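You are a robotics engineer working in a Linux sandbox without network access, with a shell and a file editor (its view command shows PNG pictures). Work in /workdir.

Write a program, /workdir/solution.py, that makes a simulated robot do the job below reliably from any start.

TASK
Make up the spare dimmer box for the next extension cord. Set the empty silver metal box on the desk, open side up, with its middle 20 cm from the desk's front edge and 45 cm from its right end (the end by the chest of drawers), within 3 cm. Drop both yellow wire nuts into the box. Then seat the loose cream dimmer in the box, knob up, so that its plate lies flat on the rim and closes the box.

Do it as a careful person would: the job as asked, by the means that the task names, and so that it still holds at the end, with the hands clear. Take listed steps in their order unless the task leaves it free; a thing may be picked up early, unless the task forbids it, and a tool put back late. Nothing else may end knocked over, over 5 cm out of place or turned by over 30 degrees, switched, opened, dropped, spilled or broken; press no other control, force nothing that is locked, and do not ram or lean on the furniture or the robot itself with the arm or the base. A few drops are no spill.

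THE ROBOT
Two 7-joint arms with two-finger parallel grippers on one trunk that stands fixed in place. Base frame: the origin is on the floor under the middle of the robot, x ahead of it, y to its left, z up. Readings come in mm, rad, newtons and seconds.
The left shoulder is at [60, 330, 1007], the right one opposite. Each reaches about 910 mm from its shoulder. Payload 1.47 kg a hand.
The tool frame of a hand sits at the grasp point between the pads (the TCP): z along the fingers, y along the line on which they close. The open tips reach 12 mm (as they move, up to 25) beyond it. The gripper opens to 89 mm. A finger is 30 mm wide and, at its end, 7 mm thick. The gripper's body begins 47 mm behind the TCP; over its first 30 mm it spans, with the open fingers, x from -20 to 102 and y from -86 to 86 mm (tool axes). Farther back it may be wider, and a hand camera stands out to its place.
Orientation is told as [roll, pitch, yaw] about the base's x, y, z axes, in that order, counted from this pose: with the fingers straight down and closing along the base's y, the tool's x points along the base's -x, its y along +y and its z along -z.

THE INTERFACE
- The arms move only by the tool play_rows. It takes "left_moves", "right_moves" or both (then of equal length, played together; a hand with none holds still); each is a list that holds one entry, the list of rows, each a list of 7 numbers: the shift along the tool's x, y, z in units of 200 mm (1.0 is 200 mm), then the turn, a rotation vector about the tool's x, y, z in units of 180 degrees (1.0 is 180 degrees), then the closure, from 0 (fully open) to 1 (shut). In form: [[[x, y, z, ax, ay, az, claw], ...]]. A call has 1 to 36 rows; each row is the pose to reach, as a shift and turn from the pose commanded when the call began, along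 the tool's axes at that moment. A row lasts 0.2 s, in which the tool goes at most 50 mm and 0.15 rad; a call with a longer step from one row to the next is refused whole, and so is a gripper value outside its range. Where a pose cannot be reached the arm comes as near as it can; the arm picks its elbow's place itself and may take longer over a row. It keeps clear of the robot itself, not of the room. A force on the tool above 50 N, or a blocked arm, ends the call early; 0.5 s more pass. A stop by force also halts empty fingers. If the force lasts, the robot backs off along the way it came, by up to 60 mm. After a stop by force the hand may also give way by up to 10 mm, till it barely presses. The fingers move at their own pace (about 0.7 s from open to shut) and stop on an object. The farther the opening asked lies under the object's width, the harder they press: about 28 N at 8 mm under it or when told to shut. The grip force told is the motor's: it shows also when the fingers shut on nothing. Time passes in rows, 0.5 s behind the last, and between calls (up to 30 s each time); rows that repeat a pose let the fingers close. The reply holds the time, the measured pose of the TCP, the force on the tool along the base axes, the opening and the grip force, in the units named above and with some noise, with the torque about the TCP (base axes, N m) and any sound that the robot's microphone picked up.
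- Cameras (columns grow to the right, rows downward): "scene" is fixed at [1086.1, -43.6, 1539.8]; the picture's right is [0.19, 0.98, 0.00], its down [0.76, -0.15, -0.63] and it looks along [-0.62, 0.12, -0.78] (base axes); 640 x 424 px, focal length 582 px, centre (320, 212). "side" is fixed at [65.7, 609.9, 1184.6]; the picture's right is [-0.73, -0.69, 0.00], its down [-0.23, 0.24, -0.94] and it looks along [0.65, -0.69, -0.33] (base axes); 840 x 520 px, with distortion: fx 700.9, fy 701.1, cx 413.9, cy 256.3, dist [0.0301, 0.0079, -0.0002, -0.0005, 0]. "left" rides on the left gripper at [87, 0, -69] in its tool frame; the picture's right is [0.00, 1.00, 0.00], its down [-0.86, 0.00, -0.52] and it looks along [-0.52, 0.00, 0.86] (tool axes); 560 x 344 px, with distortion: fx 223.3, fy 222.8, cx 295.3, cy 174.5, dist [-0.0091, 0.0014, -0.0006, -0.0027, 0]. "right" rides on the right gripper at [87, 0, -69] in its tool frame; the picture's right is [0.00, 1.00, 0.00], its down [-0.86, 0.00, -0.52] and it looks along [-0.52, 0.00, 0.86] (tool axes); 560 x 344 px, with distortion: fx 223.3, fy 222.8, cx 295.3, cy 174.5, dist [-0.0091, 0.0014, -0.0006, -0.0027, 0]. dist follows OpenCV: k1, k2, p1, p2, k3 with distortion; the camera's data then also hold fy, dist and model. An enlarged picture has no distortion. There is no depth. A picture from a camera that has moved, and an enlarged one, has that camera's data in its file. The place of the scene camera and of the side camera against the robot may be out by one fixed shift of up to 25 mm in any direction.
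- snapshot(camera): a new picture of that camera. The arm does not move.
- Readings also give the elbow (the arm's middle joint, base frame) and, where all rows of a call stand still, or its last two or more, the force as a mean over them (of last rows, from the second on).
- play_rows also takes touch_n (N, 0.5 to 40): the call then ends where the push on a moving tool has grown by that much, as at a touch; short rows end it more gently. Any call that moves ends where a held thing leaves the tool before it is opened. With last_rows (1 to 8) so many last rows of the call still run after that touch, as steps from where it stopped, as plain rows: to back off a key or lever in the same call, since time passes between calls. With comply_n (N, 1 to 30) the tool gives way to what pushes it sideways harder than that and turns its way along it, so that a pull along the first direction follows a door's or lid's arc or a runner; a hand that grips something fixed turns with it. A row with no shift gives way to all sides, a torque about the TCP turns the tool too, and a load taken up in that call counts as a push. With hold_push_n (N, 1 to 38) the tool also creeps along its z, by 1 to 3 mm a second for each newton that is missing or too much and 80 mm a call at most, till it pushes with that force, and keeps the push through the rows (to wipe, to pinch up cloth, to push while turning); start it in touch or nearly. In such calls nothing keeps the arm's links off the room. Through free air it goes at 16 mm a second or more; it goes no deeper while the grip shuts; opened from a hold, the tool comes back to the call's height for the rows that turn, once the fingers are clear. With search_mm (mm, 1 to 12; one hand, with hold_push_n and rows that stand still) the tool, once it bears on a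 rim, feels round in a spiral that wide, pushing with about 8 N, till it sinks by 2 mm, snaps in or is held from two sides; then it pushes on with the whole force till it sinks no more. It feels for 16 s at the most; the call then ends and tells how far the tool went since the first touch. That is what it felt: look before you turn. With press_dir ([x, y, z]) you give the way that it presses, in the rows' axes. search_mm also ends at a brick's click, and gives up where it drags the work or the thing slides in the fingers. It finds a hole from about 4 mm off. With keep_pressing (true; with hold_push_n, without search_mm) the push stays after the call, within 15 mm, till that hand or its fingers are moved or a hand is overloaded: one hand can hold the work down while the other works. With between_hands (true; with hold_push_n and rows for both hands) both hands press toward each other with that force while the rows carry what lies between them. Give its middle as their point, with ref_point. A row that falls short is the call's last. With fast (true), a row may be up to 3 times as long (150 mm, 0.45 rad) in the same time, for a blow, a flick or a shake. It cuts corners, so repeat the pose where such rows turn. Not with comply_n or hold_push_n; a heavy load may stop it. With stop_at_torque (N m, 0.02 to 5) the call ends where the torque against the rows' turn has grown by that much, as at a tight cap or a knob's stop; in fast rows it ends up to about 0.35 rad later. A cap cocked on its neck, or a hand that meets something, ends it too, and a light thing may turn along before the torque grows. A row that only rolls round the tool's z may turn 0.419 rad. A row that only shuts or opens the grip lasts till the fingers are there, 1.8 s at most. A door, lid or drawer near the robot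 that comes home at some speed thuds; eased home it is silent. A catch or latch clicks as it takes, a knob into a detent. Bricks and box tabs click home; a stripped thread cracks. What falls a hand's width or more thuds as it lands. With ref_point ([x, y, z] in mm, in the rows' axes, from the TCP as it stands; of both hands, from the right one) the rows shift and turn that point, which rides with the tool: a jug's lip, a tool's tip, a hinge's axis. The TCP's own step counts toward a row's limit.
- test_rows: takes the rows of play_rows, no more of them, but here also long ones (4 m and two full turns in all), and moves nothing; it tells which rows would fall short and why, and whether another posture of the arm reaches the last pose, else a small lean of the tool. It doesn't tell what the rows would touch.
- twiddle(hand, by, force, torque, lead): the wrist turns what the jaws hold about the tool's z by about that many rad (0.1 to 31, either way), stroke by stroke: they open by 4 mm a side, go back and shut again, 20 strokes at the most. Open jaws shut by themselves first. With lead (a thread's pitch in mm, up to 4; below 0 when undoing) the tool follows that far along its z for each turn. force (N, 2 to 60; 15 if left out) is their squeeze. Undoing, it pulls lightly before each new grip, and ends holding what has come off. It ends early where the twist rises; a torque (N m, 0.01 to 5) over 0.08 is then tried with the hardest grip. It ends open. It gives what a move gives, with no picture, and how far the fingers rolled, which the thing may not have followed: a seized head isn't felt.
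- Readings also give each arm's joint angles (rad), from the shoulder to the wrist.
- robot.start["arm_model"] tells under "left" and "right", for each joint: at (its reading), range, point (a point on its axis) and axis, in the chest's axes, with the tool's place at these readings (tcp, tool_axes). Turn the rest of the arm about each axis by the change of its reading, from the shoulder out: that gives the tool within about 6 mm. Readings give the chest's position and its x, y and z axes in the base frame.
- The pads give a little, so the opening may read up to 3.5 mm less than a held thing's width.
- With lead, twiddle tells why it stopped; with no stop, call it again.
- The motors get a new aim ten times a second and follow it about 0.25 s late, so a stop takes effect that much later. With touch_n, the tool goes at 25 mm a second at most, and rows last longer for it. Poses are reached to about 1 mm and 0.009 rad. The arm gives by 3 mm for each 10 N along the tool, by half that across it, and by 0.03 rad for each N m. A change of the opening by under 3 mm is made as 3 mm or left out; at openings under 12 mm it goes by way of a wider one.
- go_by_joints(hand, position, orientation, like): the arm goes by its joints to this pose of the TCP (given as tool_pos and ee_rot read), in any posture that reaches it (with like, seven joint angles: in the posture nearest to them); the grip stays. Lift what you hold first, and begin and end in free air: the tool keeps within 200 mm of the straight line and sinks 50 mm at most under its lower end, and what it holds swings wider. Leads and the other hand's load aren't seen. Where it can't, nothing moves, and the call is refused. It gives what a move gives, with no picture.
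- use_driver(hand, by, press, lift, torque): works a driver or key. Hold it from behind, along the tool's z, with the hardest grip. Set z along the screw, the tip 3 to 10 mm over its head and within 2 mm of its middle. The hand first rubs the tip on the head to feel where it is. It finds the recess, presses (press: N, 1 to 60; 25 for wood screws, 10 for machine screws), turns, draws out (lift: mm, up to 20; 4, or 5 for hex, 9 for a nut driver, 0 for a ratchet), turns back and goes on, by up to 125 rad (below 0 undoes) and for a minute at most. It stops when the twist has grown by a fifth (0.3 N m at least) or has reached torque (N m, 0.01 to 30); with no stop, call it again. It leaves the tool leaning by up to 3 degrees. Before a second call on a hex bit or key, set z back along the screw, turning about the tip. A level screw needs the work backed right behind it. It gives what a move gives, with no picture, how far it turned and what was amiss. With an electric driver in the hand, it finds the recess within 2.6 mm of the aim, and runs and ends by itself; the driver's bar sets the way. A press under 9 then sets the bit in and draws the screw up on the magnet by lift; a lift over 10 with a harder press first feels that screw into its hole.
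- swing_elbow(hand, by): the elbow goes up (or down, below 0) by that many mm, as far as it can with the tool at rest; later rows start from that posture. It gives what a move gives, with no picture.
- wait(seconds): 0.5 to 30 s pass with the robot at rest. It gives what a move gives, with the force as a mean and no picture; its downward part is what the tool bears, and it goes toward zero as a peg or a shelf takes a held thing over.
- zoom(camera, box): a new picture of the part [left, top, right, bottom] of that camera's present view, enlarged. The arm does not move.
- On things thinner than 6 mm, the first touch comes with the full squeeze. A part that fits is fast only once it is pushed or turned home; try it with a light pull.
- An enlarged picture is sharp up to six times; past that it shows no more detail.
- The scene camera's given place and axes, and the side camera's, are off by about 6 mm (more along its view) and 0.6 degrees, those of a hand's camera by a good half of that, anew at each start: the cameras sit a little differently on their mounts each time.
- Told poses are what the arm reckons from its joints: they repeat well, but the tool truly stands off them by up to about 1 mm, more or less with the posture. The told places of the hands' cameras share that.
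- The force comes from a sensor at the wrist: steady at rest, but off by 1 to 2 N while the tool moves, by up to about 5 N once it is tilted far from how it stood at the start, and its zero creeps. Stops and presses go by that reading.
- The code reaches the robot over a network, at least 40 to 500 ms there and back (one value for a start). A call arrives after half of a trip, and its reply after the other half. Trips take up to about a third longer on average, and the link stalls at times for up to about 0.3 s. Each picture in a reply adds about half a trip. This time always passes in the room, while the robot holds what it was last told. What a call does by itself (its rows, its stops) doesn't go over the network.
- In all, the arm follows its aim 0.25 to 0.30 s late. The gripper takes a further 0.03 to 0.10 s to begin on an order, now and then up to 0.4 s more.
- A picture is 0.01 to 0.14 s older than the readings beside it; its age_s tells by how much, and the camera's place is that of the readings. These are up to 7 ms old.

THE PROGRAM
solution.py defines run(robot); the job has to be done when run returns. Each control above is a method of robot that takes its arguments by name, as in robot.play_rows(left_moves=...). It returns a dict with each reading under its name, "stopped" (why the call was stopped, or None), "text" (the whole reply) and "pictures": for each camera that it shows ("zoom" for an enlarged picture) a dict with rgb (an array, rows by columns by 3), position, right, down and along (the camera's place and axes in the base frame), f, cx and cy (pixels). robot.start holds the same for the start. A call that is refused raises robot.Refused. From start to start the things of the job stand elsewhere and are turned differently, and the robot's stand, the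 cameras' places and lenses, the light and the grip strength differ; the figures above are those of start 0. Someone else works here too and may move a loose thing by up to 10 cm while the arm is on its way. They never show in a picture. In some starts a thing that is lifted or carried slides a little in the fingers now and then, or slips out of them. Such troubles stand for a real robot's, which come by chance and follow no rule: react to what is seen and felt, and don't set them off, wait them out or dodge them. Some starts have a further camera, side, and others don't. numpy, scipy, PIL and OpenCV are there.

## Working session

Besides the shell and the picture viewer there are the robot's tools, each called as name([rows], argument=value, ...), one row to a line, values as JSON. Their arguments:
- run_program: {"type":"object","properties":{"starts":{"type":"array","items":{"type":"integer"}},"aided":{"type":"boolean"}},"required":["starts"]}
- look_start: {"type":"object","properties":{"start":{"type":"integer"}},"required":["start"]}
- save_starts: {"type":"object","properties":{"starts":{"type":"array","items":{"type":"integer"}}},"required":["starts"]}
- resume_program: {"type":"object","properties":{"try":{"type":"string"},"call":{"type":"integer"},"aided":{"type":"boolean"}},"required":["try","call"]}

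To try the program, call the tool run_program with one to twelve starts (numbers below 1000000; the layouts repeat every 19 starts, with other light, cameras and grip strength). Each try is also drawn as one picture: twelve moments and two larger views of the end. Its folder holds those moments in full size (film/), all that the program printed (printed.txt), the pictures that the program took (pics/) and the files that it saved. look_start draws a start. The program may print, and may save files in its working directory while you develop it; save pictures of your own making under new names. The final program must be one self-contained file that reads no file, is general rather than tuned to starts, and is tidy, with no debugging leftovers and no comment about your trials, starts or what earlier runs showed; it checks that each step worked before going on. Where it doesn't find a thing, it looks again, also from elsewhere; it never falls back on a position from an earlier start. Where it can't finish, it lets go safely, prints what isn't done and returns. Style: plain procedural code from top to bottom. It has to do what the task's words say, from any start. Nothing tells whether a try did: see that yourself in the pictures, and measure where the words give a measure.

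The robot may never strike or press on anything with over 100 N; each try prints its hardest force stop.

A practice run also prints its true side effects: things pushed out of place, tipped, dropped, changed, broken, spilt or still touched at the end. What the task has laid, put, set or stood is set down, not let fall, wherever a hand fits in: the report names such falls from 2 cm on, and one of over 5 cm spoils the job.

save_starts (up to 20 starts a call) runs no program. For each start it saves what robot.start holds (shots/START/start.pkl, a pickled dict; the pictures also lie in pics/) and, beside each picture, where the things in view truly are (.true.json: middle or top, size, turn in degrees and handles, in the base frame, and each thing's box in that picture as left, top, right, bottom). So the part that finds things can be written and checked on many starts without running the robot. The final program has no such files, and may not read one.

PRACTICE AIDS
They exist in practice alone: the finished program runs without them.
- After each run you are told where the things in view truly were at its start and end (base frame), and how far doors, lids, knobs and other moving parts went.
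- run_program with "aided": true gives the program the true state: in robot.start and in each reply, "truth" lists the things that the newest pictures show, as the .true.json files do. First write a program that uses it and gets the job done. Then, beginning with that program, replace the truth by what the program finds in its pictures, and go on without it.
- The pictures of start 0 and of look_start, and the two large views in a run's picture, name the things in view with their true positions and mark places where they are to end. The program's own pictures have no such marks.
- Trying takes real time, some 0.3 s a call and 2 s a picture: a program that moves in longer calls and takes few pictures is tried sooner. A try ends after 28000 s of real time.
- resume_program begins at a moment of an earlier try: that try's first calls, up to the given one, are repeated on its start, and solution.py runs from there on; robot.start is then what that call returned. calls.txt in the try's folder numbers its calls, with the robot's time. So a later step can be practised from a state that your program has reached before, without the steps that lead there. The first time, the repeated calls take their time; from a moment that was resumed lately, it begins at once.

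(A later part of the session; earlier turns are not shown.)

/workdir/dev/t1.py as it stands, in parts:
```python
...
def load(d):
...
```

```bash
cd /workdir && cat > lg.sh <<'E'
#!/bin/bash
# compact log view: lg.sh run from to
sed -e 's/ommanded pose now lies on the row.s line, as far along as the tool got/TOUCH/' -e 's/  */ /g' -e "s/'//g" runs/$1/log.txt | grep -v -e '= spot' -e '= clamp_in' -e '^hover . OK' -e '= in_place True' | cat -n | sed -e 's/^ *//' -e 's/\t/ /' | sed -n "${2:-1},${3:-100000}p" | cut -c1-${W:-210}
E
chmod +x lg.sh; ./lg.sh 014_start8 | grep -n -e pick_dimmer -e settle_dimmer -e take_dimmer | cut -c1-200 | head -40
```

```text
104:104  LOOK 33 pick_dimmer [(gal, [665, -68, 780], -1, 0), (yel, [661, -60, 768], 66, 96), (yel, [678, -67, 772], 13, 0), (cre, [669, -278, 773], -4, 0)]
124:124  LOOK 38 settle_dimmer [(gal, [666, -69, 780], 0, 0), (yel, [662, -61, 768], 68, 96), (yel, [680, -68, 772], 14, 0), (cre, [658, -68, 795], 0, 2)]
131:131 settle_dimmer r OK t 186.2 [656.1 -67.3 815.6 0. -0.21 -0.02] e [ 0. 0.9 -1.2] F [0.0, 0.0, -0.9] o 68.9 
156:156  LOOK 45 settle_dimmer [(gal, [664, -70, 780], -1, 0), (yel, [667, -49, 768], -132, 96), (yel, [678, -70, 772], 13, 0), (cre, [658, -70, 795], -1, 0)]
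159:159  = settle_dimmer False
164:164  LOOK 47 pick_dimmer [(gal, [664, -70, 780], -1, 0), (yel, [667, -49, 768], -132, 96), (yel, [678, -70, 772], 13, 0), (cre, [658, -70, 795], -1, 0)]
169:169 take_dimmer_off r OK t 221.2 [662.3 -68. 938.3 0.01 -1.18 -0.03] e [-0.9 -0.3 -0.1] F [0.8, -0.8, -0.6] o 68.9 
170:170 take_dimmer_off r OK t 223.8 [620.7 -67. 854.8 0. -0.22 -0.02] e [ 0.5 -0.1 -0.5] F [-0.2, -0.3, -0.5] o 68.9 
176:176  = take_dimmer_off None
188:188  LOOK 53 pick_dimmer [(gal, [665, -69, 780], -1, 0), (yel, [667, -49, 768], -133, 96), (yel, [678, -69, 772], 13, 0), (cre, [671, -277, 775], 1, 4)]
208:208  LOOK 58 settle_dimmer [(gal, [665, -69, 780], -1, 0), (yel, [667, -49, 768], -133, 96), (yel, [679, -69, 772], 13, 0), (cre, [657, -69, 794], 179, 1)]
215:215 settle_dimmer r OK t 294.1 [655.8 -68.7 816.1 -0. -0.22 -0.02] e [-0.1 0.2 -0.3] F [0.1, -0.2, -0.3] o 68.9 
224:224  LOOK 61 settle_dimmer [(gal, [664, -70, 780], -1, 0), (yel, [667, -49, 768], -133, 96), (yel, [680, -70, 772], 14, 0), (cre, [657, -70, 794], 179, 1)]
227:227  = settle_dimmer False
232:232  LOOK 63 pick_dimmer [(gal, [664, -70, 780], -1, 0), (yel, [667, -49, 768], -133, 96), (yel, [680, -70, 772], 14, 0), (cre, [657, -70, 794], 179, 1)]
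237:237 take_dimmer_off r OK t 316.4 [663.3 -70. 938.2 0.01 -1.18 -0.03] e [-0.1 -1.1 -0.4] F [0.8, -1.2, -0.6] o 68.9 
238:238 take_dimmer_off r OK t 318.9 [620.1 -67.8 856.3 0. -0.22 -0.02] e [-0.3 0.1 0.8] F [0.1, -0.4, -0.6] o 68.9 
244:244  = take_dimmer_off None
256:256  LOOK 69 pick_dimmer [(gal, [664, -70, 780], -1, 0), (yel, [667, -49, 768], -133, 96), (yel, [680, -70, 772], 14, 0), (cre, [670, -277, 775], 180, 4)]
276:276  LOOK 74 settle_dimmer [(gal, [664, -70, 780], -1, 0), (yel, [667, -49, 768], -133, 96), (yel, [680, -70, 772], 13, 0), (cre, [658, -69, 795], 179, 2)]
283:283 settle_dimmer r OK t 378.4 [654.9 -69.8 816. -0. -0.22 -0.03] e [-0.3 -0.5 -0.7] F [0.1, 0.0, -0.4] o 68.9 
292:292  LOOK 77 settle_dimmer [(gal, [664, -70, 780], -1, 0), (yel, [667, -49, 768], -132, 96), (yel, [679, -70, 772], 14, 0), (cre, [658, -70, 796], 179, 2)]
299:299 settle_dimmer r OK t 393.7 [655.2 -69.4 817.2 -0.01 -0.22 -0.02] e [-0.3 0.5 -0.5] F [-0.5, -0.2, -0.6] o 68.9 
326:326  LOOK 84 settle_dimmer [(gal, [662, -70, 780], -1, 0), (yel, [665, -50, 768], -133, 96), (yel, [678, -71, 772], 14, 0), (cre, [657, -70, 796], 179, 2)]
329:329  = settle_dimmer False
333:333  LOOK 86 pick_dimmer [(gal, [662, -70, 780], -1, 0), (yel, [665, -50, 768], -133, 96), (yel, [678, -71, 772], 14, 0), (cre, [657, -70, 796], 179, 2)]
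338:338 take_dimmer_off r OK t 432.6 [662.9 -70.5 938.3 0. -1.18 -0.03] e [-0.2 -0.7 -0.5] F [0.4, -1.0, -0.4] o 68.9 
339:339 take_dimmer_off r OK t 435.1 [619.8 -67.9 855.9 0. -0.21 -0.02] e [-0.3 0.7 0.2] F [0.1, -0.7, -0.6] o 68.9 
345:345  = take_dimmer_off None
358:358  LOOK 92 pick_dimmer [(gal, [663, -70, 780], -1, 0), (yel, [665, -50, 768], -134, 96), (yel, [678, -70, 772], 14, 0), (cre, [657, -278, 773], -178, 0)]
370:370  LOOK 95 settle_dimmer [(gal, [663, -70, 780], -1, 0), (yel, [665, -50, 768], -134, 96), (yel, [678, -70, 772], 14, 0), (cre, [663, -245, 773], 171, 0)]
372:372  = settle_dimmer False
377:377  = take_dimmer_off None
390:390  LOOK 102 pick_dimmer [(gal, [663, -70, 780], -1, 0), (yel, [665, -50, 768], -134, 96), (yel, [678, -70, 772], 14, 0), (cre, [663, -245, 773], 171, 0)]
402:402  LOOK 105 settle_dimmer [(gal, [663, -70, 780], -1, 0), (yel, [665, -50, 768], -134, 96), (yel, [678, -70, 772], 14, 0), (cre, [677, -240, 773], 169, 0)]
404:404  = settle_dimmer False
409:409  = take_dimmer_off None
422:422  LOOK 112 pick_dimmer [(gal, [663, -70, 780], -1, 0), (yel, [665, -50, 768], -134, 96), (yel, [678, -70, 772], 14, 0), (cre, [677, -240, 773], 169, 0)]
442:442  LOOK 117 settle_dimmer [(gal, [663, -70, 780], -1, 0), (yel, [666, -50, 768], -134, 96), (yel, [678, -70, 772], 14, 0), (cre, [656, -70, 795], 178, 2)]
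449:449 settle_dimmer r OK t 552.9 [654.3 -70.2 815.3 0. -0.22 -0.02] e [ 0. -0.4 -1.3] F [-0.6, -0.9, -0.3] o 68.9 
```

View /workdir/runs/014_start8/film.png

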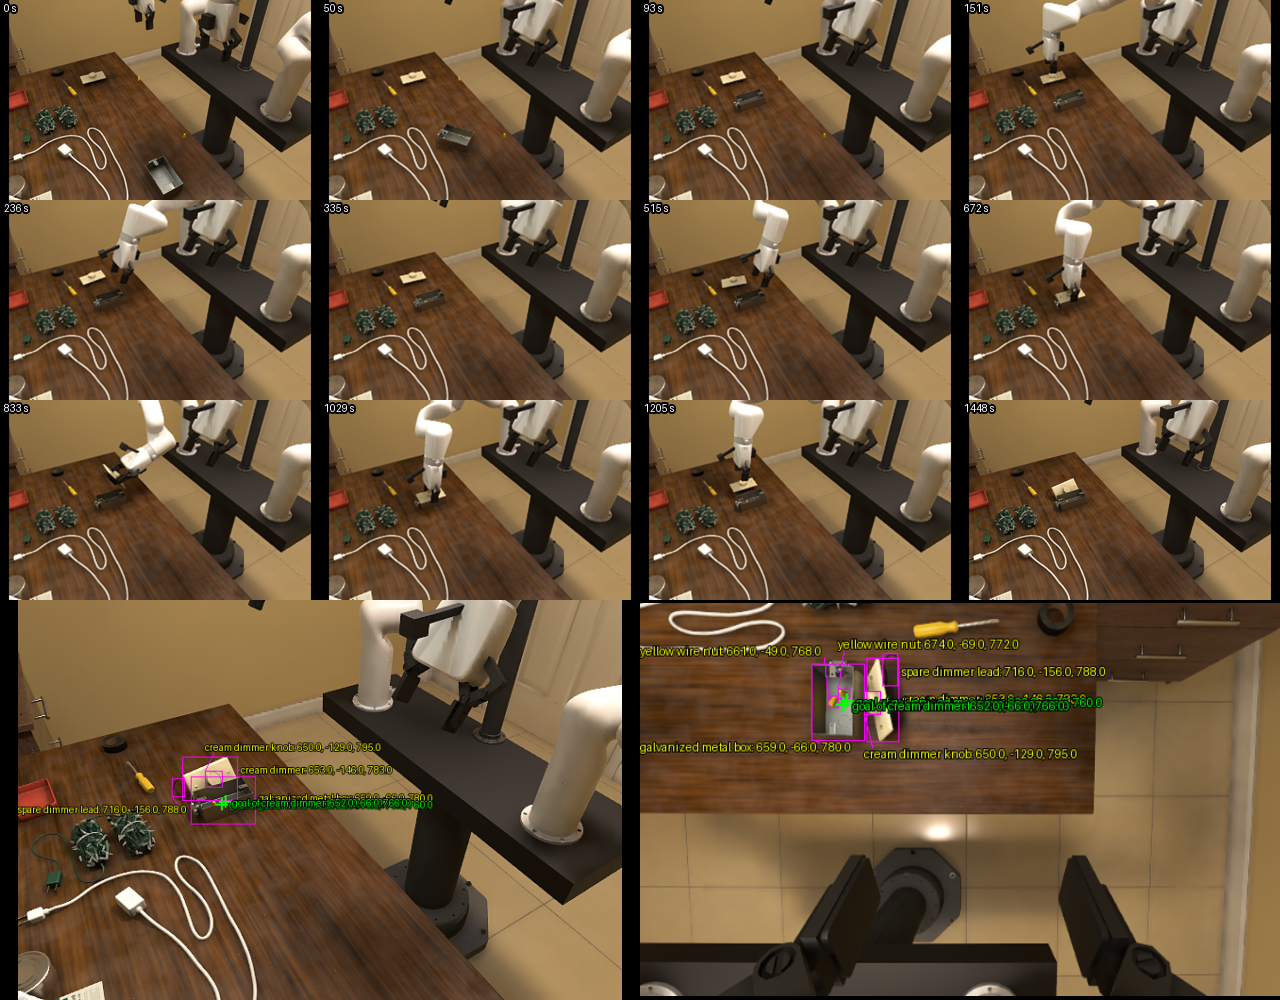

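```bash
cd /workdir && ./lg.sh 014_start8 104 190 | sed -e 's/(yel[^)]*), //g'
```

```text
104  LOOK 33 pick_dimmer [(gal, [665, -68, 780], -1, 0), (cre, [669, -278, 773], -4, 0)]
105  = fit_edges (<[ 669.6 -277.8 783.2] [-0. 0. -3.6]>, 1.00)
106 close_on r OK t 154.6 [ 668.1 -278.2 788.9 0. -0.22 -0.06] e [-0. -0.5 -1.1] F [0.1, -0.1, 0.3] o 81.9 
107 close_on r OK t 155.7 [ 668.1 -278.1 789.2 0. -0.22 -0.06] e F [0.3, 0.1, 0.6] o 68.9 
108  = close_on True
109 put_dimmer_in r OK t 158.1 [ 643.6 -177.1 830.5 0. -0.22 -0.02] e [-0.4 0.7 -0.1] F [0.4, -0.4, -0.4] o 68.9 
110  LOOK 34 held_plate [(gal, [665, -68, 780], -1, 0), (cre, [644, -177, 814], -1, 0)]
111  = fit_edges (<[ 644.8 -176.6 823.8] [ 0. 0.8 -1.3]>, 0.84)
112 put_dimmer_in r OK t 160.8 [621.2 -67.7 843. -0. -0.24 -0.01] e [ 0.1 -0.3 -0.2] F [0.2, -0.4, -0.3] o 68.9 
113  LOOK 35 put_dimmer_in [(gal, [665, -68, 780], -1, 0), (cre, [622, -68, 824], -1, 3)]
114  = fit_edges (<[657.5 -67.6 801. ] [-0. -0. -0.8]>, 0.96)
115 put_dimmer_in r OK t 169.4 [656.1 -67.8 827.1 0. -0.24 -0.01] e [-0.1 0.3 -0.6] F [0.1, -0.3, -0.7] o 68.9 
116  LOOK 36 held_plate [(gal, [666, -68, 780], 0, 0), (cre, [652, -67, 805], 0, 6)]
117  = fit_edges (<[651.5 -67.1 814.7] [ 0.8 -4.7 -0.7]>, 0.92)
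118 lower_onto_rim r OK t 171.1 [663.2 -68.1 829.6 -0.01 -0.15 -0.01] e [ 0. 0.1 -0.1] F [0.1, -0.2, -0.6] o 68.9 
119 lower_onto_rim r NOT t 174.4 [663.8 -68.6 817.3 -0.02 -0.15 -0.01] e [ 0.6 -0.4 4.4] F [0.3, -0.2, 0.9] [0.05, 0.09, -0.01] o 68.9 TOUCH 
120  LOOK 37 held_plate [(gal, [666, -69, 780], 0, 0), (cre, [658, -69, 795], 0, 1)]
121  = fit_edges (<[657.7 -68.1 804.9] [ 0.3 0.3 -0.8]>, 0.96)
122 let_go r OK t 175.8 [663.8 -68.6 817.3 -0.02 -0.15 -0.01] e F [0.0, -0.1, 0.4] o 88.9 
123 let_go r OK t 177.4 [664. -68.7 872.7 -0.02 -0.15 -0.01] e [ 0.2 -0.1 0.4] F [-0.1, -0.7, 0.4] o 88.9 
124  LOOK 38 settle_dimmer [(gal, [666, -69, 780], 0, 0), (cre, [658, -68, 795], 0, 2)]
125  = fit_edges (<[657.4 -68.5 805.2] [ 2.1 -1. -0.7]>, 1.00)
126  = leads_stick_out False
127 approach r OK t 180.6 [656. -68.8 866.6 -0. -0.22 -0.02] e [ 0.1 -0.7 -0.4] F [0.2, -0.5, 0.3] o 88.9 
128 close_on r OK t 183.7 [655.9 -67.7 812.3 -0. -0.22 -0.02] e [-0. 0.4 0.3] F [0.3, -0.3, 0.7] o 81.9 
129 close_on r OK t 185.1 [656.1 -68.2 812.8 0. -0.21 -0.02] e F [0.3, -1.6, 1.3] o 68.9 
130  = close_on True
131 settle_dimmer r OK t 186.2 [656.1 -67.3 815.6 0. -0.21 -0.02] e [ 0. 0.9 -1.2] F [0.0, 0.0, -0.9] o 68.9 
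132  LOOK 39 held_plate [(gal, [665, -68, 780], -1, 0), (cre, [658, -67, 797], -1, 3)]
133  = fit_edges (<[658. -67.1 807.2] [ 2.4 0.9 -0.6]>, 0.88)
134 lower_onto_rim r OK t 187.7 [657.2 -68.3 818.8 -0.04 -0.23 -0.02] e [ 0.9 -0.4 0.2] F [-0.1, -0.6, -1.7] o 68.9 
135 lower_onto_rim r NOT t 189.2 [656.5 -68.1 817.5 -0.04 -0.23 -0.02] e [ 0.2 -0.2 8.6] F [-0.3, -0.6, -0.7] [0.08, 0.07, 0.0] o 68.9 TOUCH 
136  LOOK 40 held_plate [(gal, [666, -69, 780], -1, 0), (cre, [658, -68, 799], -1, 1)]
137  = fit_edges (<[658.5 -68.2 809.1] [-0.2 -0.3 -1.1]>, 0.84)
138 lower_onto_rim r OK t 190.6 [656.7 -67.4 820.7 -0.04 -0.22 -0.02] e [ 0.3 -0. 0.2] F [0.0, -0.5, -2.1] o 68.9 
139 lower_onto_rim r NOT t 192.7 [656.5 -67.5 815.8 -0.03 -0.23 -0.02] e [ 0.1 -0.1 6.9] F [-0.3, -0.4, -0.6] [0.09, 0.03, 0.01] o 68.9 TOUCH 
140  LOOK 41 held_plate [(gal, [666, -68, 780], -1, 0), (cre, [658, -68, 797], -1, 1)]
141  = fit_edges (<[659. -67.5 807.5] [ 0.4 0.3 -1.4]>, 0.80)
142 lower_onto_rim r OK t 194.1 [655.5 -68.8 818.5 -0.04 -0.23 -0.01] e [-0.3 -0.1 -0.3] F [-0.3, -0.5, -2.0] o 68.9 
143 lower_onto_rim r NOT t 196.2 [656.3 -68.6 815.5 -0.04 -0.23 -0.01] e [0.5 0.1 6.6] F [0.3, 0.0, 0.0] [0.09, 0.03, 0.0] o 68.9 TOUCH 
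144  LOOK 42 held_plate [(gal, [665, -69, 780], -1, 0), (cre, [658, -69, 797], -1, 1)]
145  = fit_edges (<[658.5 -68.4 807.2] [-0.2 -0. -0.8]>, 0.88)
146 lower_onto_rim r OK t 197.7 [655.5 -67.1 817.5 -0.05 -0.23 -0.01] e [-0.7 -0.2 -1. ] F [0.2, -0.3, -2.0] o 68.9 
147 lower_onto_rim r NOT t 199.5 [656.4 -66.9 814.6 -0.04 -0.23 -0.01] e [ 0.2 -0. 5.7] F [0.5, -0.2, -0.3] [0.09, 0.01, 0.03] o 68.9 TOUCH 
148  LOOK 43 held_plate [(gal, [665, -68, 780], -1, 0), (cre, [658, -67, 796], -1, 1)]
149  = fit_edges (<[658.7 -67.1 806.3] [ 0.3 -0.3 -0.8]>, 0.88)
150 lower_onto_rim r OK t 201.0 [655.5 -69.2 817.2 -0.04 -0.23 -0.02] e [-0.6 0.1 -0.4] F [-0.2, -0.4, -2.2] o 68.9 
151 lower_onto_rim r NOT t 203.0 [656.5 -69.6 813.9 -0.04 -0.22 -0.01] e [ 0.4 -0.3 5.1] F [0.2, -0.7, -0.2] [0.08, -0.01, 0.03] o 68.9 TOUCH 
152  LOOK 44 held_plate [(gal, [664, -70, 780], -1, 0), (cre, [658, -70, 796], -1, 0)]
153  = fit_edges (<[658.4 -69.3 805.6] [-0.1 0.3 -1. ]>, 0.88)
154 let_go r OK t 204.7 [656.5 -69.6 814. -0.04 -0.22 -0.01] e F [-0.2, -0.4, 0.5] o 88.9 
155 let_go r OK t 206.2 [656. -69.7 868.9 -0.04 -0.22 -0.01] e [-0.5 -0.1 -0.1] F [0.1, -0.4, 0.3] o 88.9 
156  LOOK 45 settle_dimmer [(gal, [664, -70, 780], -1, 0), (cre, [658, -70, 795], -1, 0)]
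157  = fit_edges (<[658.1 -69.5 805.1] [ 0.4 -0.8 -1.5]>, 0.92)
158  = leads_stick_out True
159  = settle_dimmer False
160  LOOK 46 inspect_dimmer [(gal, [664, -70, 780], -1, 0), (cre, [658, -70, 795], -1, 0)]
161  = fit_edges (<[657.9 -69.6 806.4] [ 0.7 -1.1 -1.5]>, 0.88)
162  = fit_edges (<[658.2 -69.5 806.3] [ 0. -0. -1.5]>, 0.84)
163 approach r OK t 210.9 [656.5 -68.8 871.1 0. -0.23 -0.03] e [0.5 0.7 0. ] F [0.0, -0.5, 0.7] o 88.9 
164  LOOK 47 pick_dimmer [(gal, [664, -70, 780], -1, 0), (cre, [658, -70, 795], -1, 0)]
165  = fit_edges (<[658.8 -69.3 805.9] [ 0. 0. -1.4]>, 1.00)
166 close_on r OK t 214.6 [656.6 -68.6 815.6 -0. -0.21 -0.02] e [-0.1 0.6 -0. ] F [0.2, 0.0, 0.5] o 81.9 
167 close_on r OK t 215.7 [656.6 -69.1 815.7 -0. -0.21 -0.03] e F [0.2, -0.8, 0.8] o 68.9 
168  = close_on True
169 take_dimmer_off r OK t 221.2 [662.3 -68. 938.3 0.01 -1.18 -0.03] e [-0.9 -0.3 -0.1] F [0.8, -0.8, -0.6] o 68.9 
170 take_dimmer_off r OK t 223.8 [620.7 -67. 854.8 0. -0.22 -0.02] e [ 0.5 -0.1 -0.5] F [-0.2, -0.3, -0.5] o 68.9 
171 carry r OK t 226.9 [ 667.8 -277.5 838.3 0. -0.22 -0. ] e [0.4 0.3 0.5] F [-0.2, -0.4, -0.4] o 68.9 
172 set_down r NOT t 230.9 [ 668.1 -278.1 799.8 0. -0.22 -0. ] e [ 0.3 -0.6 11. ] F [-0.3, -0.2, 1.3] [0.06, 0.06, 0.01] o 68.9 TOUCH 
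173 let_go r OK t 232.2 [ 668.1 -278.1 799.8 0. -0.22 -0. ] e F [-0.1, -0.3, 0.6] o 88.9 
174 let_go r OK t 233.7 [ 667.3 -278. 854.4 0. -0.22 -0. ] e [-0.8 0.1 -0.4] F [0.1, -0.3, 0.4] o 88.9 
175  LOOK 48 inspect_dimmer [(gal, [665, -69, 780], -1, 0), (cre, [671, -277, 775], 1, 4)]
176  = take_dimmer_off None
177  LOOK 49 inspect_box [(gal, [665, -69, 780], -1, 0), (cre, [671, -277, 775], 1, 4)]
178  = fit_edges (<[657.3 -68.8 800.7] [ 0. -0. -1.4]>, 0.96)
179  = nuts_in_box 2
180  LOOK 50 surveys [(gal, [665, -69, 780], -1, 0), (cre, [671, -277, 775], 1, 4)]
181  LOOK 51 inspect_dimmer [(gal, [665, -69, 780], -1, 0), (cre, [671, -277, 775], 1, 4)]
182  = fit_edges (<[ 671.9 -276.6 786. ] [0.4 3.5 0.5]>, 1.00)
183  = lead_contrast -0.02
184  = lead_contrast -0.01
185  LOOK 52 inspect_box [(gal, [665, -69, 780], -1, 0), (cre, [671, -277, 775], 1, 4)]
186  = fit_edges (<[657.6 -68.8 800.8] [ 0. -0. -1.4]>, 0.96)
187 approach r OK t 253.8 [ 673.8 -276.9 847.9 -0.01 -0.28 3.15] e [-0.1 -0.3 0.2] F [-0.2, -0.2, 0.4] o 88.9 
188  LOOK 53 pick_dimmer [(gal, [665, -69, 780], -1, 0), (cre, [671, -277, 775], 1, 4)]
189  = fit_edges (<[ 671.8 -277.2 785.8] [ -0.4 -3.5 -179.4]>, 1.00)
190 close_on r OK t 257.5 [ 673.2 -277. 792.6 -0.01 -0.29 3.15] e [-0.5 0.3 0. ] F [-0.6, -0.2, 0.7] o 81.9 
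```

```bash
cd /workdir && cat dev/view.py; python dev/view.py 3 520 37,38,44,45,50,51 runs/014_start8
```

```text
import pickle,sys,glob
from PIL import Image, ImageDraw
def sheet(items,cols,w,out='pics/m.png'):
    ims=[]
    for name,a in items:
        i=Image.fromarray(a).convert('RGB');i=i.resize((w,int(i.height*w/i.width)),Image.LANCZOS);ImageDraw.Draw(i).text((3,3),name,fill=(0,255,0));ims.append(i)
    H=max(i.height for i in ims)
    M=Image.new('RGB',(w*min(cols,len(ims)),H*((len(ims)+cols-1)//cols)))
    for k,i in enumerate(ims): M.paste(i,(w*(k%cols),H*(k//cols)))
    M.save(out)
if __name__=='__main__':
    cols,w,tags=int(sys.argv[1]),int(sys.argv[2]),sys.argv[3].split(',')
    it=[]
    for d in sys.argv[4:]:
        for k,e in enumerate(pickle.load(open(d+'/log.pkl','rb'))):
            if tags==['all'] or e['tag'] in tags or str(k) in tags: it.append((f"{d[5:]} {k} {e['tag']}",e['pic']['rgb']))
    sheet(it,cols,w)
```

View /workdir/pics/m.png

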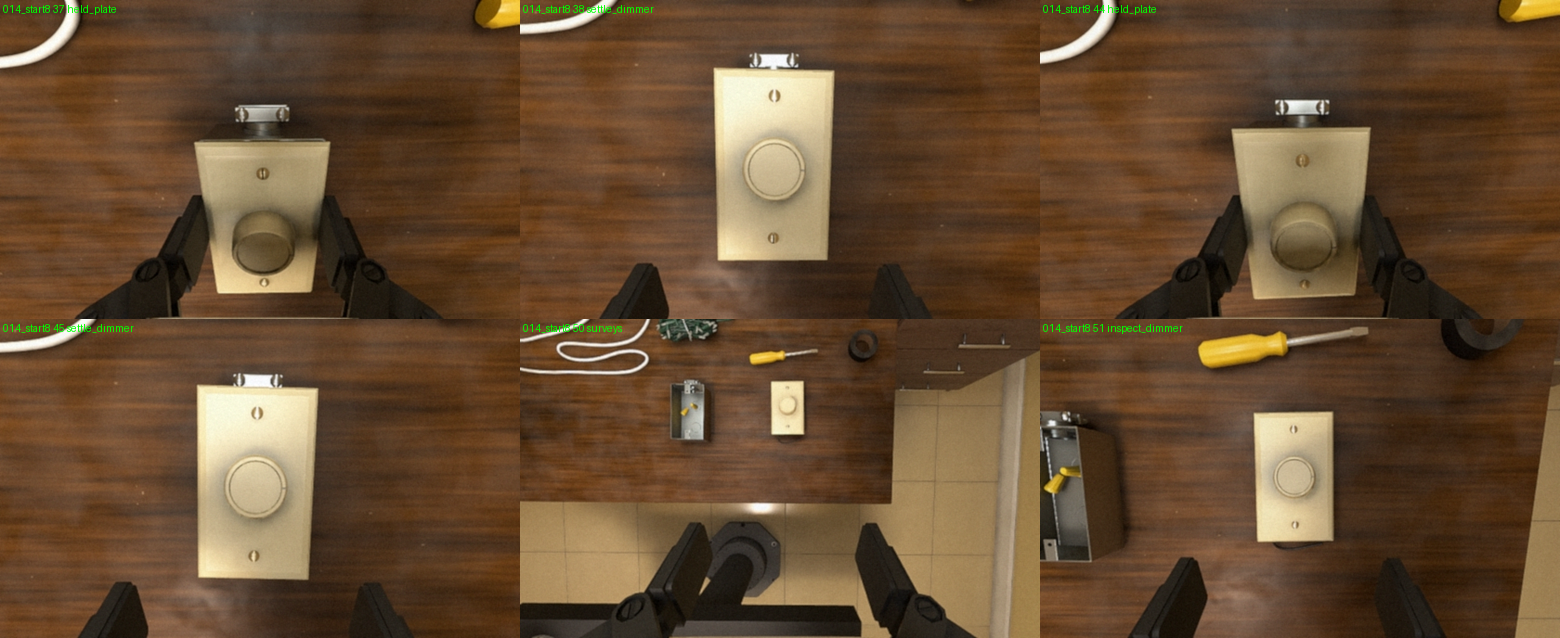

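```bash
cd /workdir && ./lg.sh 014_start8 190 | sed -e 's/(yel[^)]*), //g' -e 's/(gal[^)]*), //g' | grep -e LOOK.*pick_dimmer -e LOOK.*put_dimmer -e 'LOOK.*settle' -e '^[0-9]* put_dimmer_in . NOT' -e leads_stick -e 'take_dimmer_off . NOT' -e 'carry . NOT' | cut -c1-200 | head -120
```

```text
197  LOOK 55 put_dimmer_in [(cre, [622, -68, 826], 179, 1)]
208  LOOK 58 settle_dimmer [(cre, [657, -69, 794], 179, 1)]
210  = leads_stick_out False
224  LOOK 61 settle_dimmer [(cre, [657, -70, 794], 179, 1)]
226  = leads_stick_out True
232  LOOK 63 pick_dimmer [(cre, [657, -70, 794], 179, 1)]
256  LOOK 69 pick_dimmer [(cre, [670, -277, 775], 180, 4)]
265  LOOK 71 put_dimmer_in [(cre, [623, -69, 828], 179, 1)]
276  LOOK 74 settle_dimmer [(cre, [658, -69, 795], 179, 2)]
278  = leads_stick_out False
292  LOOK 77 settle_dimmer [(cre, [658, -70, 796], 179, 2)]
294  = leads_stick_out False
326  LOOK 84 settle_dimmer [(cre, [657, -70, 796], 179, 2)]
328  = leads_stick_out True
333  LOOK 86 pick_dimmer [(cre, [657, -70, 796], 179, 2)]
358  LOOK 92 pick_dimmer [(cre, [657, -278, 773], -178, 0)]
363 put_dimmer_in r NOT t 466.7 [ 643.3 -183. 831.5 -0.01 -0.22 -0.02] e [ 1.6 -3.4 -1.2] F [-0.1, -0.8, 0.6] [0.11, -0.01, 0.03] o 54.9 e held thing left the tool; the commanded pose is now the measu
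366  LOOK 94 put_dimmer_in [(cre, [663, -245, 773], 171, 0)]
370  LOOK 95 settle_dimmer [(cre, [663, -245, 773], 171, 0)]
390  LOOK 102 pick_dimmer [(cre, [663, -245, 773], 171, 0)]
395 put_dimmer_in r NOT t 495.4 [ 651.9 -212.8 831.7 -0. -0.22 -0.09] e [ 10.6 -33.6 0.3] F [-0.3, -0.6, 0.3] [0.08, -0.03, 0.02] o 54.9 e held thing left the tool; the commanded pose is now the measu
398  LOOK 104 put_dimmer_in [(cre, [677, -240, 773], 169, 0)]
402  LOOK 105 settle_dimmer [(cre, [677, -240, 773], 169, 0)]
422  LOOK 112 pick_dimmer [(cre, [677, -240, 773], 169, 0)]
431  LOOK 114 put_dimmer_in [(cre, [620, -69, 827], 179, 1)]
442  LOOK 117 settle_dimmer [(cre, [656, -70, 795], 178, 2)]
444  = leads_stick_out False
458  LOOK 120 settle_dimmer [(cre, [656, -70, 796], 179, 2)]
460  = leads_stick_out False
490  LOOK 127 settle_dimmer [(cre, [655, -71, 796], 179, 1)]
492  = leads_stick_out True
498  LOOK 129 pick_dimmer [(cre, [655, -71, 796], 179, 1)]
526  LOOK 136 pick_dimmer [(cre, [675, -240, 773], 179, 0)]
535  LOOK 138 put_dimmer_in [(cre, [619, -70, 827], 179, 1)]
550  LOOK 142 settle_dimmer [(cre, [654, -71, 794], 179, 2)]
552  = leads_stick_out True
558  LOOK 144 pick_dimmer [(cre, [654, -71, 794], 179, 2)]
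586  LOOK 151 pick_dimmer [(cre, [673, -239, 773], 180, 0)]
591 put_dimmer_in r NOT t 715.9 [ 647.3 -193.5 832.3 0. -0.22 -0.02] e [ 7.2 -13.6 -0. ] F [-0.4, -0.8, 0.2] [0.13, -0.05, 0.03] o 54.9 e held thing left the tool; the commanded pose is now the measur
594  LOOK 153 put_dimmer_in [(cre, [678, -227, 773], 160, 0)]
598  LOOK 154 settle_dimmer [(cre, [678, -227, 773], 160, 0)]
618  LOOK 161 pick_dimmer [(cre, [678, -227, 773], 160, 0)]
627  LOOK 163 put_dimmer_in [(cre, [617, -70, 827], 179, 1)]
650  LOOK 169 settle_dimmer [(cre, [653, -69, 796], 179, 2)]
652  = leads_stick_out True
658  LOOK 171 pick_dimmer [(cre, [653, -69, 796], 179, 2)]
686  LOOK 178 pick_dimmer [(cre, [676, -227, 773], 179, 0)]
695  LOOK 180 put_dimmer_in [(cre, [618, -68, 822], 179, 4)]
706  LOOK 183 settle_dimmer [(cre, [653, -69, 795], 179, 2)]
708  = leads_stick_out False
722  LOOK 186 settle_dimmer [(cre, [653, -69, 795], 179, 2)]
724  = leads_stick_out False
738  LOOK 189 settle_dimmer [(cre, [653, -69, 795], 179, 2)]
740  = leads_stick_out False
754  LOOK 192 settle_dimmer [(cre, [653, -69, 795], 179, 2)]
756  = leads_stick_out True
762  LOOK 194 pick_dimmer [(cre, [653, -69, 795], 179, 2)]
790  LOOK 201 pick_dimmer [(cre, [675, -227, 773], 180, 0)]
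795 put_dimmer_in r NOT t 944.9 [ 637.5 -177.8 832.2 -0. -0.22 -0.03] e [-0.6 0.3 0.3] F [-0.6, -0.7, 0.4] [0.13, -0.09, 0.04] o 54.9 e held thing left the tool; the commanded pose is now the measured
798  LOOK 203 put_dimmer_in [(cre, [657, -191, 773], -178, 0)]
802  LOOK 204 settle_dimmer [(cre, [657, -191, 773], -178, 0)]
822  LOOK 211 pick_dimmer [(cre, [657, -191, 773], -178, 0)]
831  LOOK 213 put_dimmer_in [(cre, [617, -68, 827], 178, 1)]
842  LOOK 216 settle_dimmer [(cre, [652, -69, 795], 178, 1)]
844  = leads_stick_out False
858  LOOK 219 settle_dimmer [(cre, [653, -69, 795], 178, 1)]
860  = leads_stick_out False
874  LOOK 222 settle_dimmer [(cre, [653, -69, 795], 179, 2)]
876  = leads_stick_out False
890  LOOK 225 settle_dimmer [(cre, [653, -68, 795], 179, 2)]
892  = leads_stick_out False
898  LOOK 227 pick_dimmer [(cre, [653, -68, 795], 179, 2)]
926  LOOK 234 pick_dimmer [(cre, [649, -191, 773], -180, 0)]
935  LOOK 236 put_dimmer_in [(cre, [618, -68, 823], 178, 5)]
946  LOOK 239 settle_dimmer [(cre, [652, -68, 794], 178, 2)]
948  = leads_stick_out False
966  LOOK 243 settle_dimmer [(cre, [653, -68, 795], 178, 1)]
968  = leads_stick_out False
982  LOOK 246 settle_dimmer [(cre, [653, -69, 795], 178, 1)]
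984  = leads_stick_out False
1002  LOOK 250 settle_dimmer [(cre, [652, -68, 795], 178, 1)]
1004  = leads_stick_out True
1010  LOOK 252 pick_dimmer [(cre, [652, -68, 795], 178, 1)]
1038  LOOK 259 pick_dimmer [(cre, [646, -190, 773], 179, 0)]
1047  LOOK 261 put_dimmer_in [(cre, [616, -66, 828], 178, 1)]
1058  LOOK 264 settle_dimmer [(cre, [652, -67, 795], 178, 2)]
1060  = leads_stick_out False
1074  LOOK 267 settle_dimmer [(cre, [652, -66, 795], 178, 2)]
1076  = leads_stick_out False
1090  LOOK 270 settle_dimmer [(cre, [652, -66, 795], 178, 2)]
1092  = leads_stick_out True
1098  LOOK 272 pick_dimmer [(cre, [652, -66, 795], 178, 2)]
1126  LOOK 279 pick_dimmer [(cre, [647, -189, 773], 180, 0)]
1134 put_dimmer_in r NOT t 1315.2 [ 626.2 -115.7 845.4 0. -0.23 -0.03] e [ 10.2 -50.9 0.4] F [-0.3, -0.5, 0.3] [0.08, -0.07, 0.04] o 54.9 e held thing left the tool; the commanded pose is now the meas
1135  LOOK 281 put_dimmer_in [(cre, [653, -146, 783], -169, 54)]
1139  LOOK 282 settle_dimmer [(cre, [653, -146, 783], -169, 54)]
1163  LOOK 291 pick_dimmer [(cre, [653, -146, 783], -169, 54)]
```

```bash
cd /workdir && grep -h -c 'left the tool' runs/014_start*/log.txt | tr '\n' ' '; ./lg.sh 014_start5 | sed -e 's/(yel[^)]*), //g'  | grep -v -e calibrate -e surveys -e 'let_go . OK' | cut -c1-200 | head -70
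```

```text
0 1 1 0 0 0 1 7 0 5  = desk_in <[ 512. -418. 760.] [0. 0. 0.]>
11  LOOK 9 inspect_box [(gal, [761, 431, 780], -90, 0), (cre, [596, -321, 773], 128, 0)]
12  = fit_edges (<[760.7 438.5 800.5] [ 0. 0. -89.8]>, 0.92)
13  = in_place False
14 approach l OK t 39.6 [762.4 435.6 846.1 0.15 -0.21 -1.57] e [ 0.2 -0.8 0.3] F [-0.1, 0.3, 0.0] o 88.8 
15  LOOK 10 move_box [(gal, [761, 431, 780], -90, 0), (cre, [596, -321, 773], 128, 0)]
16  = fit_edges (<[760.5 438.7 801. ] [ -0. -0. -89.8]>, 0.84)
17 close_on l OK t 43.4 [761.9 436.4 791.9 0.15 -0.22 -1.57] e [-0.1 -0.2 0.5] F [0.2, 0.1, 0.2] o 82.0 
18 close_on l OK t 44.6 [761.7 436.8 793.2 0.14 -0.22 -1.57] e F [0.5, 0.9, 2.1] o 71.5 
21  = close_on False
22  LOOK 11 inspect_box [(gal, [763, 431, 780], -90, 0), (cre, [596, -321, 773], 128, 0)]
23  = fit_edges (<[762.4 438.4 800.7] [ 0. -0. -89.4]>, 0.92)
24  = in_place False
25 approach l OK t 56.1 [764.1 435.6 845.4 0.15 -0.22 -1.55] e [ 0.2 -0.6 -0.7] F [0.1, 0.2, -0.1] o 88.8 
26  LOOK 12 move_box [(gal, [763, 431, 780], -90, 0), (cre, [596, -321, 773], 128, 0)]
27  = fit_edges (<[762.4 438.7 800.8] [ 0. -0. -89.4]>, 0.84)
28 close_on l OK t 59.8 [763.2 436.7 791.5 0.15 -0.22 -1.56] e [-0.7 0.1 0.4] F [0.3, 0.2, 0.2] o 81.5 
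29 close_on l OK t 61.0 [763.3 437. 792.6 0.15 -0.22 -1.56] e F [0.4, 0.3, 1.8] o 71.5 
32  = close_on False
33  LOOK 13 inspect_box [(gal, [765, 431, 780], -89, 0), (cre, [596, -321, 773], 128, 0)]
34  = fit_edges (<[764.2 438.6 800.6] [ 0. -0. -88.7]>, 0.92)
35  = in_place False
36 approach l OK t 72.5 [765.9 436.3 845.2 0.15 -0.22 -1.55] e [ 0.2 -0.1 -0.8] F [0.0, 0.0, -0.6] o 88.8 
37  LOOK 14 move_box [(gal, [765, 431, 780], -89, 0), (cre, [596, -321, 773], 128, 0)]
38  = fit_edges (<[764.1 438.4 801.1] [ 0. -0. -88.8]>, 0.88)
39 close_on l OK t 76.2 [766.3 436.4 792. 0.15 -0.22 -1.55] e [0.7 0.2 0.6] F [0.4, 0.0, 0.0] o 81.5 
40 close_on l OK t 77.5 [766.2 436.6 793.4 0.15 -0.22 -1.55] e F [0.3, 0.6, 1.9] o 71.5 
43  = close_on False
44  LOOK 15 inspect_box [(gal, [768, 432, 780], -88, 0), (cre, [596, -321, 773], 128, 0)]
45  = fit_edges (<[766.8 438.8 800.4] [ 0. -0. -88.]>, 0.92)
46  = in_place False
47 approach l OK t 88.7 [768.4 437.2 845.3 0.15 -0.22 -1.53] e [ 0. 0.5 -0.4] F [0.3, 0.1, 0.2] o 88.8 
48  LOOK 16 move_box [(gal, [768, 432, 780], -88, 0), (cre, [596, -321, 773], 128, 0)]
49  = fit_edges (<[766.7 438.7 801. ] [ 0. -0. -88.1]>, 0.88)
50 close_on l OK t 92.4 [768.1 436.3 791.6 0.16 -0.22 -1.54] e [-0.2 -0.3 0.2] F [0.3, 0.1, 0.0] o 81.5 
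51 close_on l OK t 93.7 [768.1 436.8 792.5 0.15 -0.22 -1.54] e F [0.5, 0.3, 2.1] o 71.5 
54  = close_on False
55  LOOK 17 inspect_box [(gal, [769, 432, 780], -88, 0), (cre, [596, -321, 773], 128, 0)]
56  = fit_edges (<[768.3 438.7 800.5] [ 0. -0. -87.5]>, 0.88)
57  = in_place False
58 approach l OK t 105.2 [770.7 436.7 846.4 0.15 -0.22 -1.53] e [0.8 0.1 0.6] F [0.3, 0.0, 0.0] o 88.8 
59  LOOK 18 move_box [(gal, [769, 432, 780], -88, 0), (cre, [596, -321, 773], 128, 0)]
60  = fit_edges (<[768.1 438.6 800.8] [ 0. -0. -87.6]>, 0.88)
61 close_on l OK t 109.1 [769. 436.5 790.1 0.15 -0.22 -1.53] e [-0.7 -0. -1.1] F [0.4, -0.1, 0.1] o 82.0 
62 close_on l OK t 110.3 [769.1 436.7 791.6 0.15 -0.22 -1.53] e F [0.4, 0.7, 2.1] o 71.5 
65  = close_on False
66  LOOK 19 inspect_box [(gal, [770, 432, 780], -87, 0), (cre, [596, -321, 773], 128, 0)]
67  = fit_edges (<[769.7 438.9 800.6] [ 0. -0. -86.7]>, 0.92)
68  = in_place False
69 approach l OK t 121.7 [771.5 437.4 845.4 0.15 -0.23 -1.51] e [ 0.2 0.6 -0.5] F [0.5, 0.0, 0.0] o 88.8 
70  LOOK 20 move_box [(gal, [770, 432, 780], -87, 0), (cre, [596, -321, 773], 128, 0)]
71  = fit_edges (<[769.2 438.8 800.9] [ 0. -0. -86.8]>, 0.88)
72 close_on l OK t 125.5 [770.8 436.9 791.5 0.15 -0.22 -1.51] e [-0. 0.1 0.2] F [0.5, 0.1, 0.2] o 81.5 
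73 close_on l OK t 126.7 [771.2 437. 792.9 0.15 -0.21 -1.51] e F [0.9, 0.2, 2.1] o 71.5 
76  = close_on False
77  LOOK 21 inspect_box [(gal, [773, 432, 780], -86, 0), (cre, [596, -321, 773], 128, 0)]
78  = fit_edges (<[771.4 438.7 800.5] [ 0. -0. -86.2]>, 0.88)
79  = in_place False
80 approach l OK t 138.0 [773.6 436.6 845. 0.15 -0.22 -1.5 ] e [ 0.6 -0. -0.9] F [0.3, 0.4, -0.2] o 88.8 
81  LOOK 22 move_box [(gal, [773, 432, 780], -86, 0), (cre, [596, -321, 773], 128, 0)]
82  = fit_edges (<[771.5 438.6 801. ] [ 0. -0. -86.2]>, 0.88)
83 close_on l OK t 141.7 [773.4 436.3 792.3 0.15 -0.22 -1.5 ] e [ 0.3 -0.2 0.9] F [0.2, 0.2, 0.1] o 81.5 
84 close_on l OK t 143.0 [773.2 436.3 793.2 0.15 -0.22 -1.5 ] e F [0.9, 0.6, 2.3] o 71.5 
87  = close_on False
88  LOOK 23 inspect_box [(gal, [775, 431, 780], -86, 0), (cre, [596, -321, 773], 128, 0)]
89  = fit_edges (<[773.8 438.6 800.7] [ 0. -0. -85.6]>, 0.92)
90  = in_place False
91 approach l OK t 154.4 [774.6 436.7 845.9 0.15 -0.21 -1.49] e [-0.9 0.1 -0.1] F [0.3, 0.2, 0.0] o 88.8 
92  LOOK 24 move_box [(gal, [775, 431, 780], -86, 0), (cre, [596, -321, 773], 128, 0)]
93  = fit_edges (<[773.6 438.7 801. ] [ 0. -0. -85.7]>, 0.88)
```

```bash
cd /workdir && for s in 1 2 3 4 5 6 7 9; do echo "== $s"; ./lg.sh 014_start$s | sed -e 's/(gal[^)]*), //g' | grep -A1 -e 'LOOK.*settle' -e 'lower_onto_rim . NOT' | grep -v -e '^--' -e 'LOOK.*held' | cut -c1-190; done
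```

```text
== 1
91 lower_onto_rim r NOT t 146.6 [605.2 -16.2 810.8 -0.01 -0.23 0.01] e [ 0. -0.3 2.8] F [-0.2, 0.0, -0.6] [-0.01, -0.05, -0.01] o 68.8 TOUCH 
96  LOOK 30 settle_dimmer [(yel, [606, -17, 772], 112, 0), (yel, [635, -18, 772], -26, 0), (cre, [607, -17, 794], 0, 0)]
97  = fit_edges (<[607.4 -15.9 803.6] [ 0. -0.1 0.1]>, 1.00)
== 2
107 lower_onto_rim r NOT t 151.2 [655.4 -69.3 810.7 -0.01 -0.23 -0.03] e [-0. 0.1 1. ] F [0.6, 0.3, 0.1] [-0.04, 0.08, -0.02] o 68.8 TOUCH 
112  LOOK 35 settle_dimmer [(yel, [683, -69, 768], 86, 96), (yel, [675, -44, 767], -68, 96), (cre, [657, -69, 793], -1, 0)]
113  = fit_edges (<[656.3 -69.2 803.2] [-0. -0.8 -1.7]>, 1.00)
== 3
105 lower_onto_rim r NOT t 148.6 [606.2 34.1 816. -0. -0.2 -0. ] e [-0. -0.6 2.3] F [0.0, 0.2, 0.1] [-0.04, 0.02, -0.01] o 68.8 TOUCH 
110  LOOK 34 settle_dimmer [(yel, [635, 31, 772], -80, 0), (yel, [606, 32, 772], 73, 0), (cre, [607, 32, 794], 0, 0)]
111  = fit_edges (<[607.5 34.4 804.3] [ 0.1 -0.2 0.2]>, 1.00)
== 4
91 lower_onto_rim r NOT t 127.6 [650.2 -63.6 811.5 -0. -0.23 -0. ] e [0.1 0.1 2.5] F [0.4, 0.6, 0.7] [-0.05, 0.08, 0.0] o 68.8 TOUCH 
96  LOOK 30 settle_dimmer [(yel, [653, -63, 772], 109, 0), (yel, [676, -64, 772], -54, 0), (cre, [653, -64, 794], 0, 1)]
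97  = fit_edges (<[651.6 -63.7 804.3] [ 1.3 -1. -0.3]>, 1.00)
== 5
168 lower_onto_rim r NOT t 272.6 [712.1 32.7 811.7 0.01 -0.23 0.03] e [ 0.4 -0.1 4.2] F [0.8, -0.2, 0.3] [0.02, 0.1, 0.0] o 68.8 TOUCH 
173  LOOK 44 settle_dimmer [(yel, [735, 35, 772], -43, 0), (yel, [712, 32, 772], 95, 0), (cre, [714, 33, 794], 2, 0)]
174  = fit_edges (<[714.4 32.3 803.3] [-0.4 -0.6 1.8]>, 1.00)
== 6
91 lower_onto_rim r NOT t 133.4 [654. -66.2 812.8 -0.01 -0.23 -0. ] e [-0.1 -0.2 2.5] F [0.3, 0.0, 0.6] [0.02, 0.09, 0.03] o 68.7 TOUCH 
96  LOOK 30 settle_dimmer [(yel, [677, -67, 772], 17, 0), (yel, [655, -67, 772], 45, 0), (cre, [656, -67, 794], 0, 1)]
97  = fit_edges (<[654. -65.8 805. ] [ 0.1 -1.5 -0.5]>, 1.00)
== 7
88  LOOK 28 settle_dimmer [(yel, [678, -16, 772], -165, 0), (yel, [656, -15, 772], -106, 0), (cre, [546, -290, 773], 170, 0)]
89  = fit_edges (<[651.6 -17.7 804.4] [19.1 -8.2 2.7]>, 0.12)
120 lower_onto_rim r NOT t 177.2 [655.5 -15. 816.8 0. -0.18 0. ] e [-0.4 0.4 4. ] F [-0.5, 0.2, 0.8] [-0.03, 0.06, 0.0] o 68.8 TOUCH 
125  LOOK 39 settle_dimmer [(yel, [678, -15, 772], -165, 0), (yel, [656, -15, 772], -105, 0), (cre, [656, -15, 795], 0, 0)]
126  = fit_edges (<[655.2 -15.1 804.9] [ 0.3 -0.5 -0.1]>, 1.00)
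== 9
102 lower_onto_rim r NOT t 140.4 [653.6 -15.6 810.6 -0.01 -0.23 -0.01] e [ 0.3 -0.1 2.9] F [-0.8, 0.7, 0.7] [-0.1, -0.05, -0.02] o 68.8 TOUCH 
107  LOOK 35 settle_dimmer [(yel, [678, -15, 772], 19, 0), (yel, [655, -15, 772], -12, 0), (cre, [656, -16, 794], -1, 1)]
108  = fit_edges (<[655.2 -15.3 803.4] [ 1.3 -1. -0.7]>, 1.00)
```

```bash
cd /workdir && python - <<'E'
import pickle
L=pickle.load(open('runs/014_start2/log.pkl','rb'))
for t in L[-1]['truth']: print(t)
E
sed -n 108,122p runs/014_start8/calls.txt
```

```text
{'name': 'galvanized metal box', 'centre': [665.0, -69.0, 780.0], 'size': [128.0, 68.0, 41.0], 'yaw': -1.0, 'tilt': 0, 'foot_top_z': [760.0, 801.0]}
{'name': 'desk front strip', 'top': [600.0, 350.0, 760.0], 'size': [1600.0, 250.0], 'yaw': -90.0}
{'name': 'yellow wire nut', 'centre': [683.0, -69.0, 768.0], 'size': [11.0, 11.0, 18.0], 'yaw': 86.0, 'tilt': 96, 'foot_top_z': [759.0, 776.0]}
{'name': 'yellow wire nut', 'centre': [675.0, -44.0, 767.0], 'size': [11.0, 11.0, 18.0], 'yaw': -68.0, 'tilt': 96, 'foot_top_z': [760.0, 775.0]}
{'name': 'cream dimmer', 'centre': [657.0, -69.0, 793.0], 'size': [114.0, 69.0, 26.0], 'yaw': -1.0, 'tilt': 0, 'foot_top_z': [780.0, 806.0]}
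{'name': 'second plate screw', 'centre': [616.0, -68.0, 806.0], 'moves': 'turns', 'axis': [0.0, 0.0, -1.0], 'pivot': [616.0, -68.0, 808.0], 'now': -0.0, 'shut_open': [1080.0, 0.0]}
{'name': 'cream dimmer knob', 'centre': [657.0, -69.0, 814.0], 'handles': [[657.0, -69.0, 814.0]], 'moves': 'turns', 'axis': [0.0, 0.0, -1.0], 'pivot': [657.0, -69.0, 814.0], 'now': 0.0, 'shut_open': [0.0, 300.0]}
{'name': 'spare dimmer lead', 'centre': [628.0, -51.0, 772.0], 'corners': [[665.0, -45.0, 765.0], [665.0, -45.0, 765.0], [607.0, -52.0, 770.0], [607.0, -57.0, 778.0]], 'top_z': 787.0}
{'name': 'spare dimmer lead', 'centre': [626.0, -89.0, 772.0], 'corners': [[660.0, -99.0, 764.0], [607.0, -81.0, 778.0], [607.0, -91.0, 768.0], [660.0, -99.0, 764.0]], 'top_z': 787.0}
{'name': 'first plate screw', 'centre': [699.0, -70.0, 806.0], 'moves': 'turns', 'axis': [0.0, 0.0, -1.0], 'pivot': [699.0, -70.0, 808.0], 'now': -0.0, 'shut_open': [1080.0, 0.0]}
{'name': 'near clamp screw', 'centre': [724.0, -82.0, 787.0], 'moves': 'turns', 'axis': [0.0, 0.0, -1.0], 'pivot': [724.0, -82.0, 789.0], 'now': 0.0, 'shut_open': [720.0, 0.0]}
{'name': 'far clamp screw', 'centre': [725.0, -59.0, 787.0], 'moves': 'turns', 'axis': [0.0, 0.0, -1.0], 'pivot': [725.0, -59.0, 789.0], 'now': 0.0, 'shut_open': [720.0, 0.0]}
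{'name': 'clamp strap', 'centre': [725.0, -70.0, 785.0], 'moves': 'slides', 'axis': [0.0, 0.0, -1.0], 'now': 0.1, 'shut_open': [2.0, 0.0]}
{'name': 'string light bundle', 'centre': [846.0, -62.0, 782.0], 'size': [124.0, 61.0, 44.0], 'yaw': -78.0, 'tilt': 0, 'foot_top_z': [760.0, 804.0]}
{'name': 'short screwdriver', 'centre': [790.0, -268.0, 769.0], 'size': [148.0, 21.0, 18.0], 'yaw': -82.0, 'tilt': 0, 'foot_top_z': [760.0, 778.0]}
{'name': 'string light wire', 'centre': [898.0, -155.0, 766.0], 'corners': [[933.0, -134.0, 774.0], [859.0, -123.0, 774.0], [869.0, -152.0, 765.0], [925.0, -168.0, 762.0]], 'top_z': 774.0}
108 171.1 s play_rows
109 174.4 s play_rows
110 174.6 s zoom
111 175.8 s play_rows
112 177.4 s play_rows
113 178.9 s play_rows
114 179.1 s zoom
115 180.6 s play_rows
116 183.7 s play_rows
117 185.1 s play_rows
118 186.2 s play_rows
119 186.4 s zoom
120 187.7 s play_rows
121 189.2 s play_rows
122 189.4 s zoom
```

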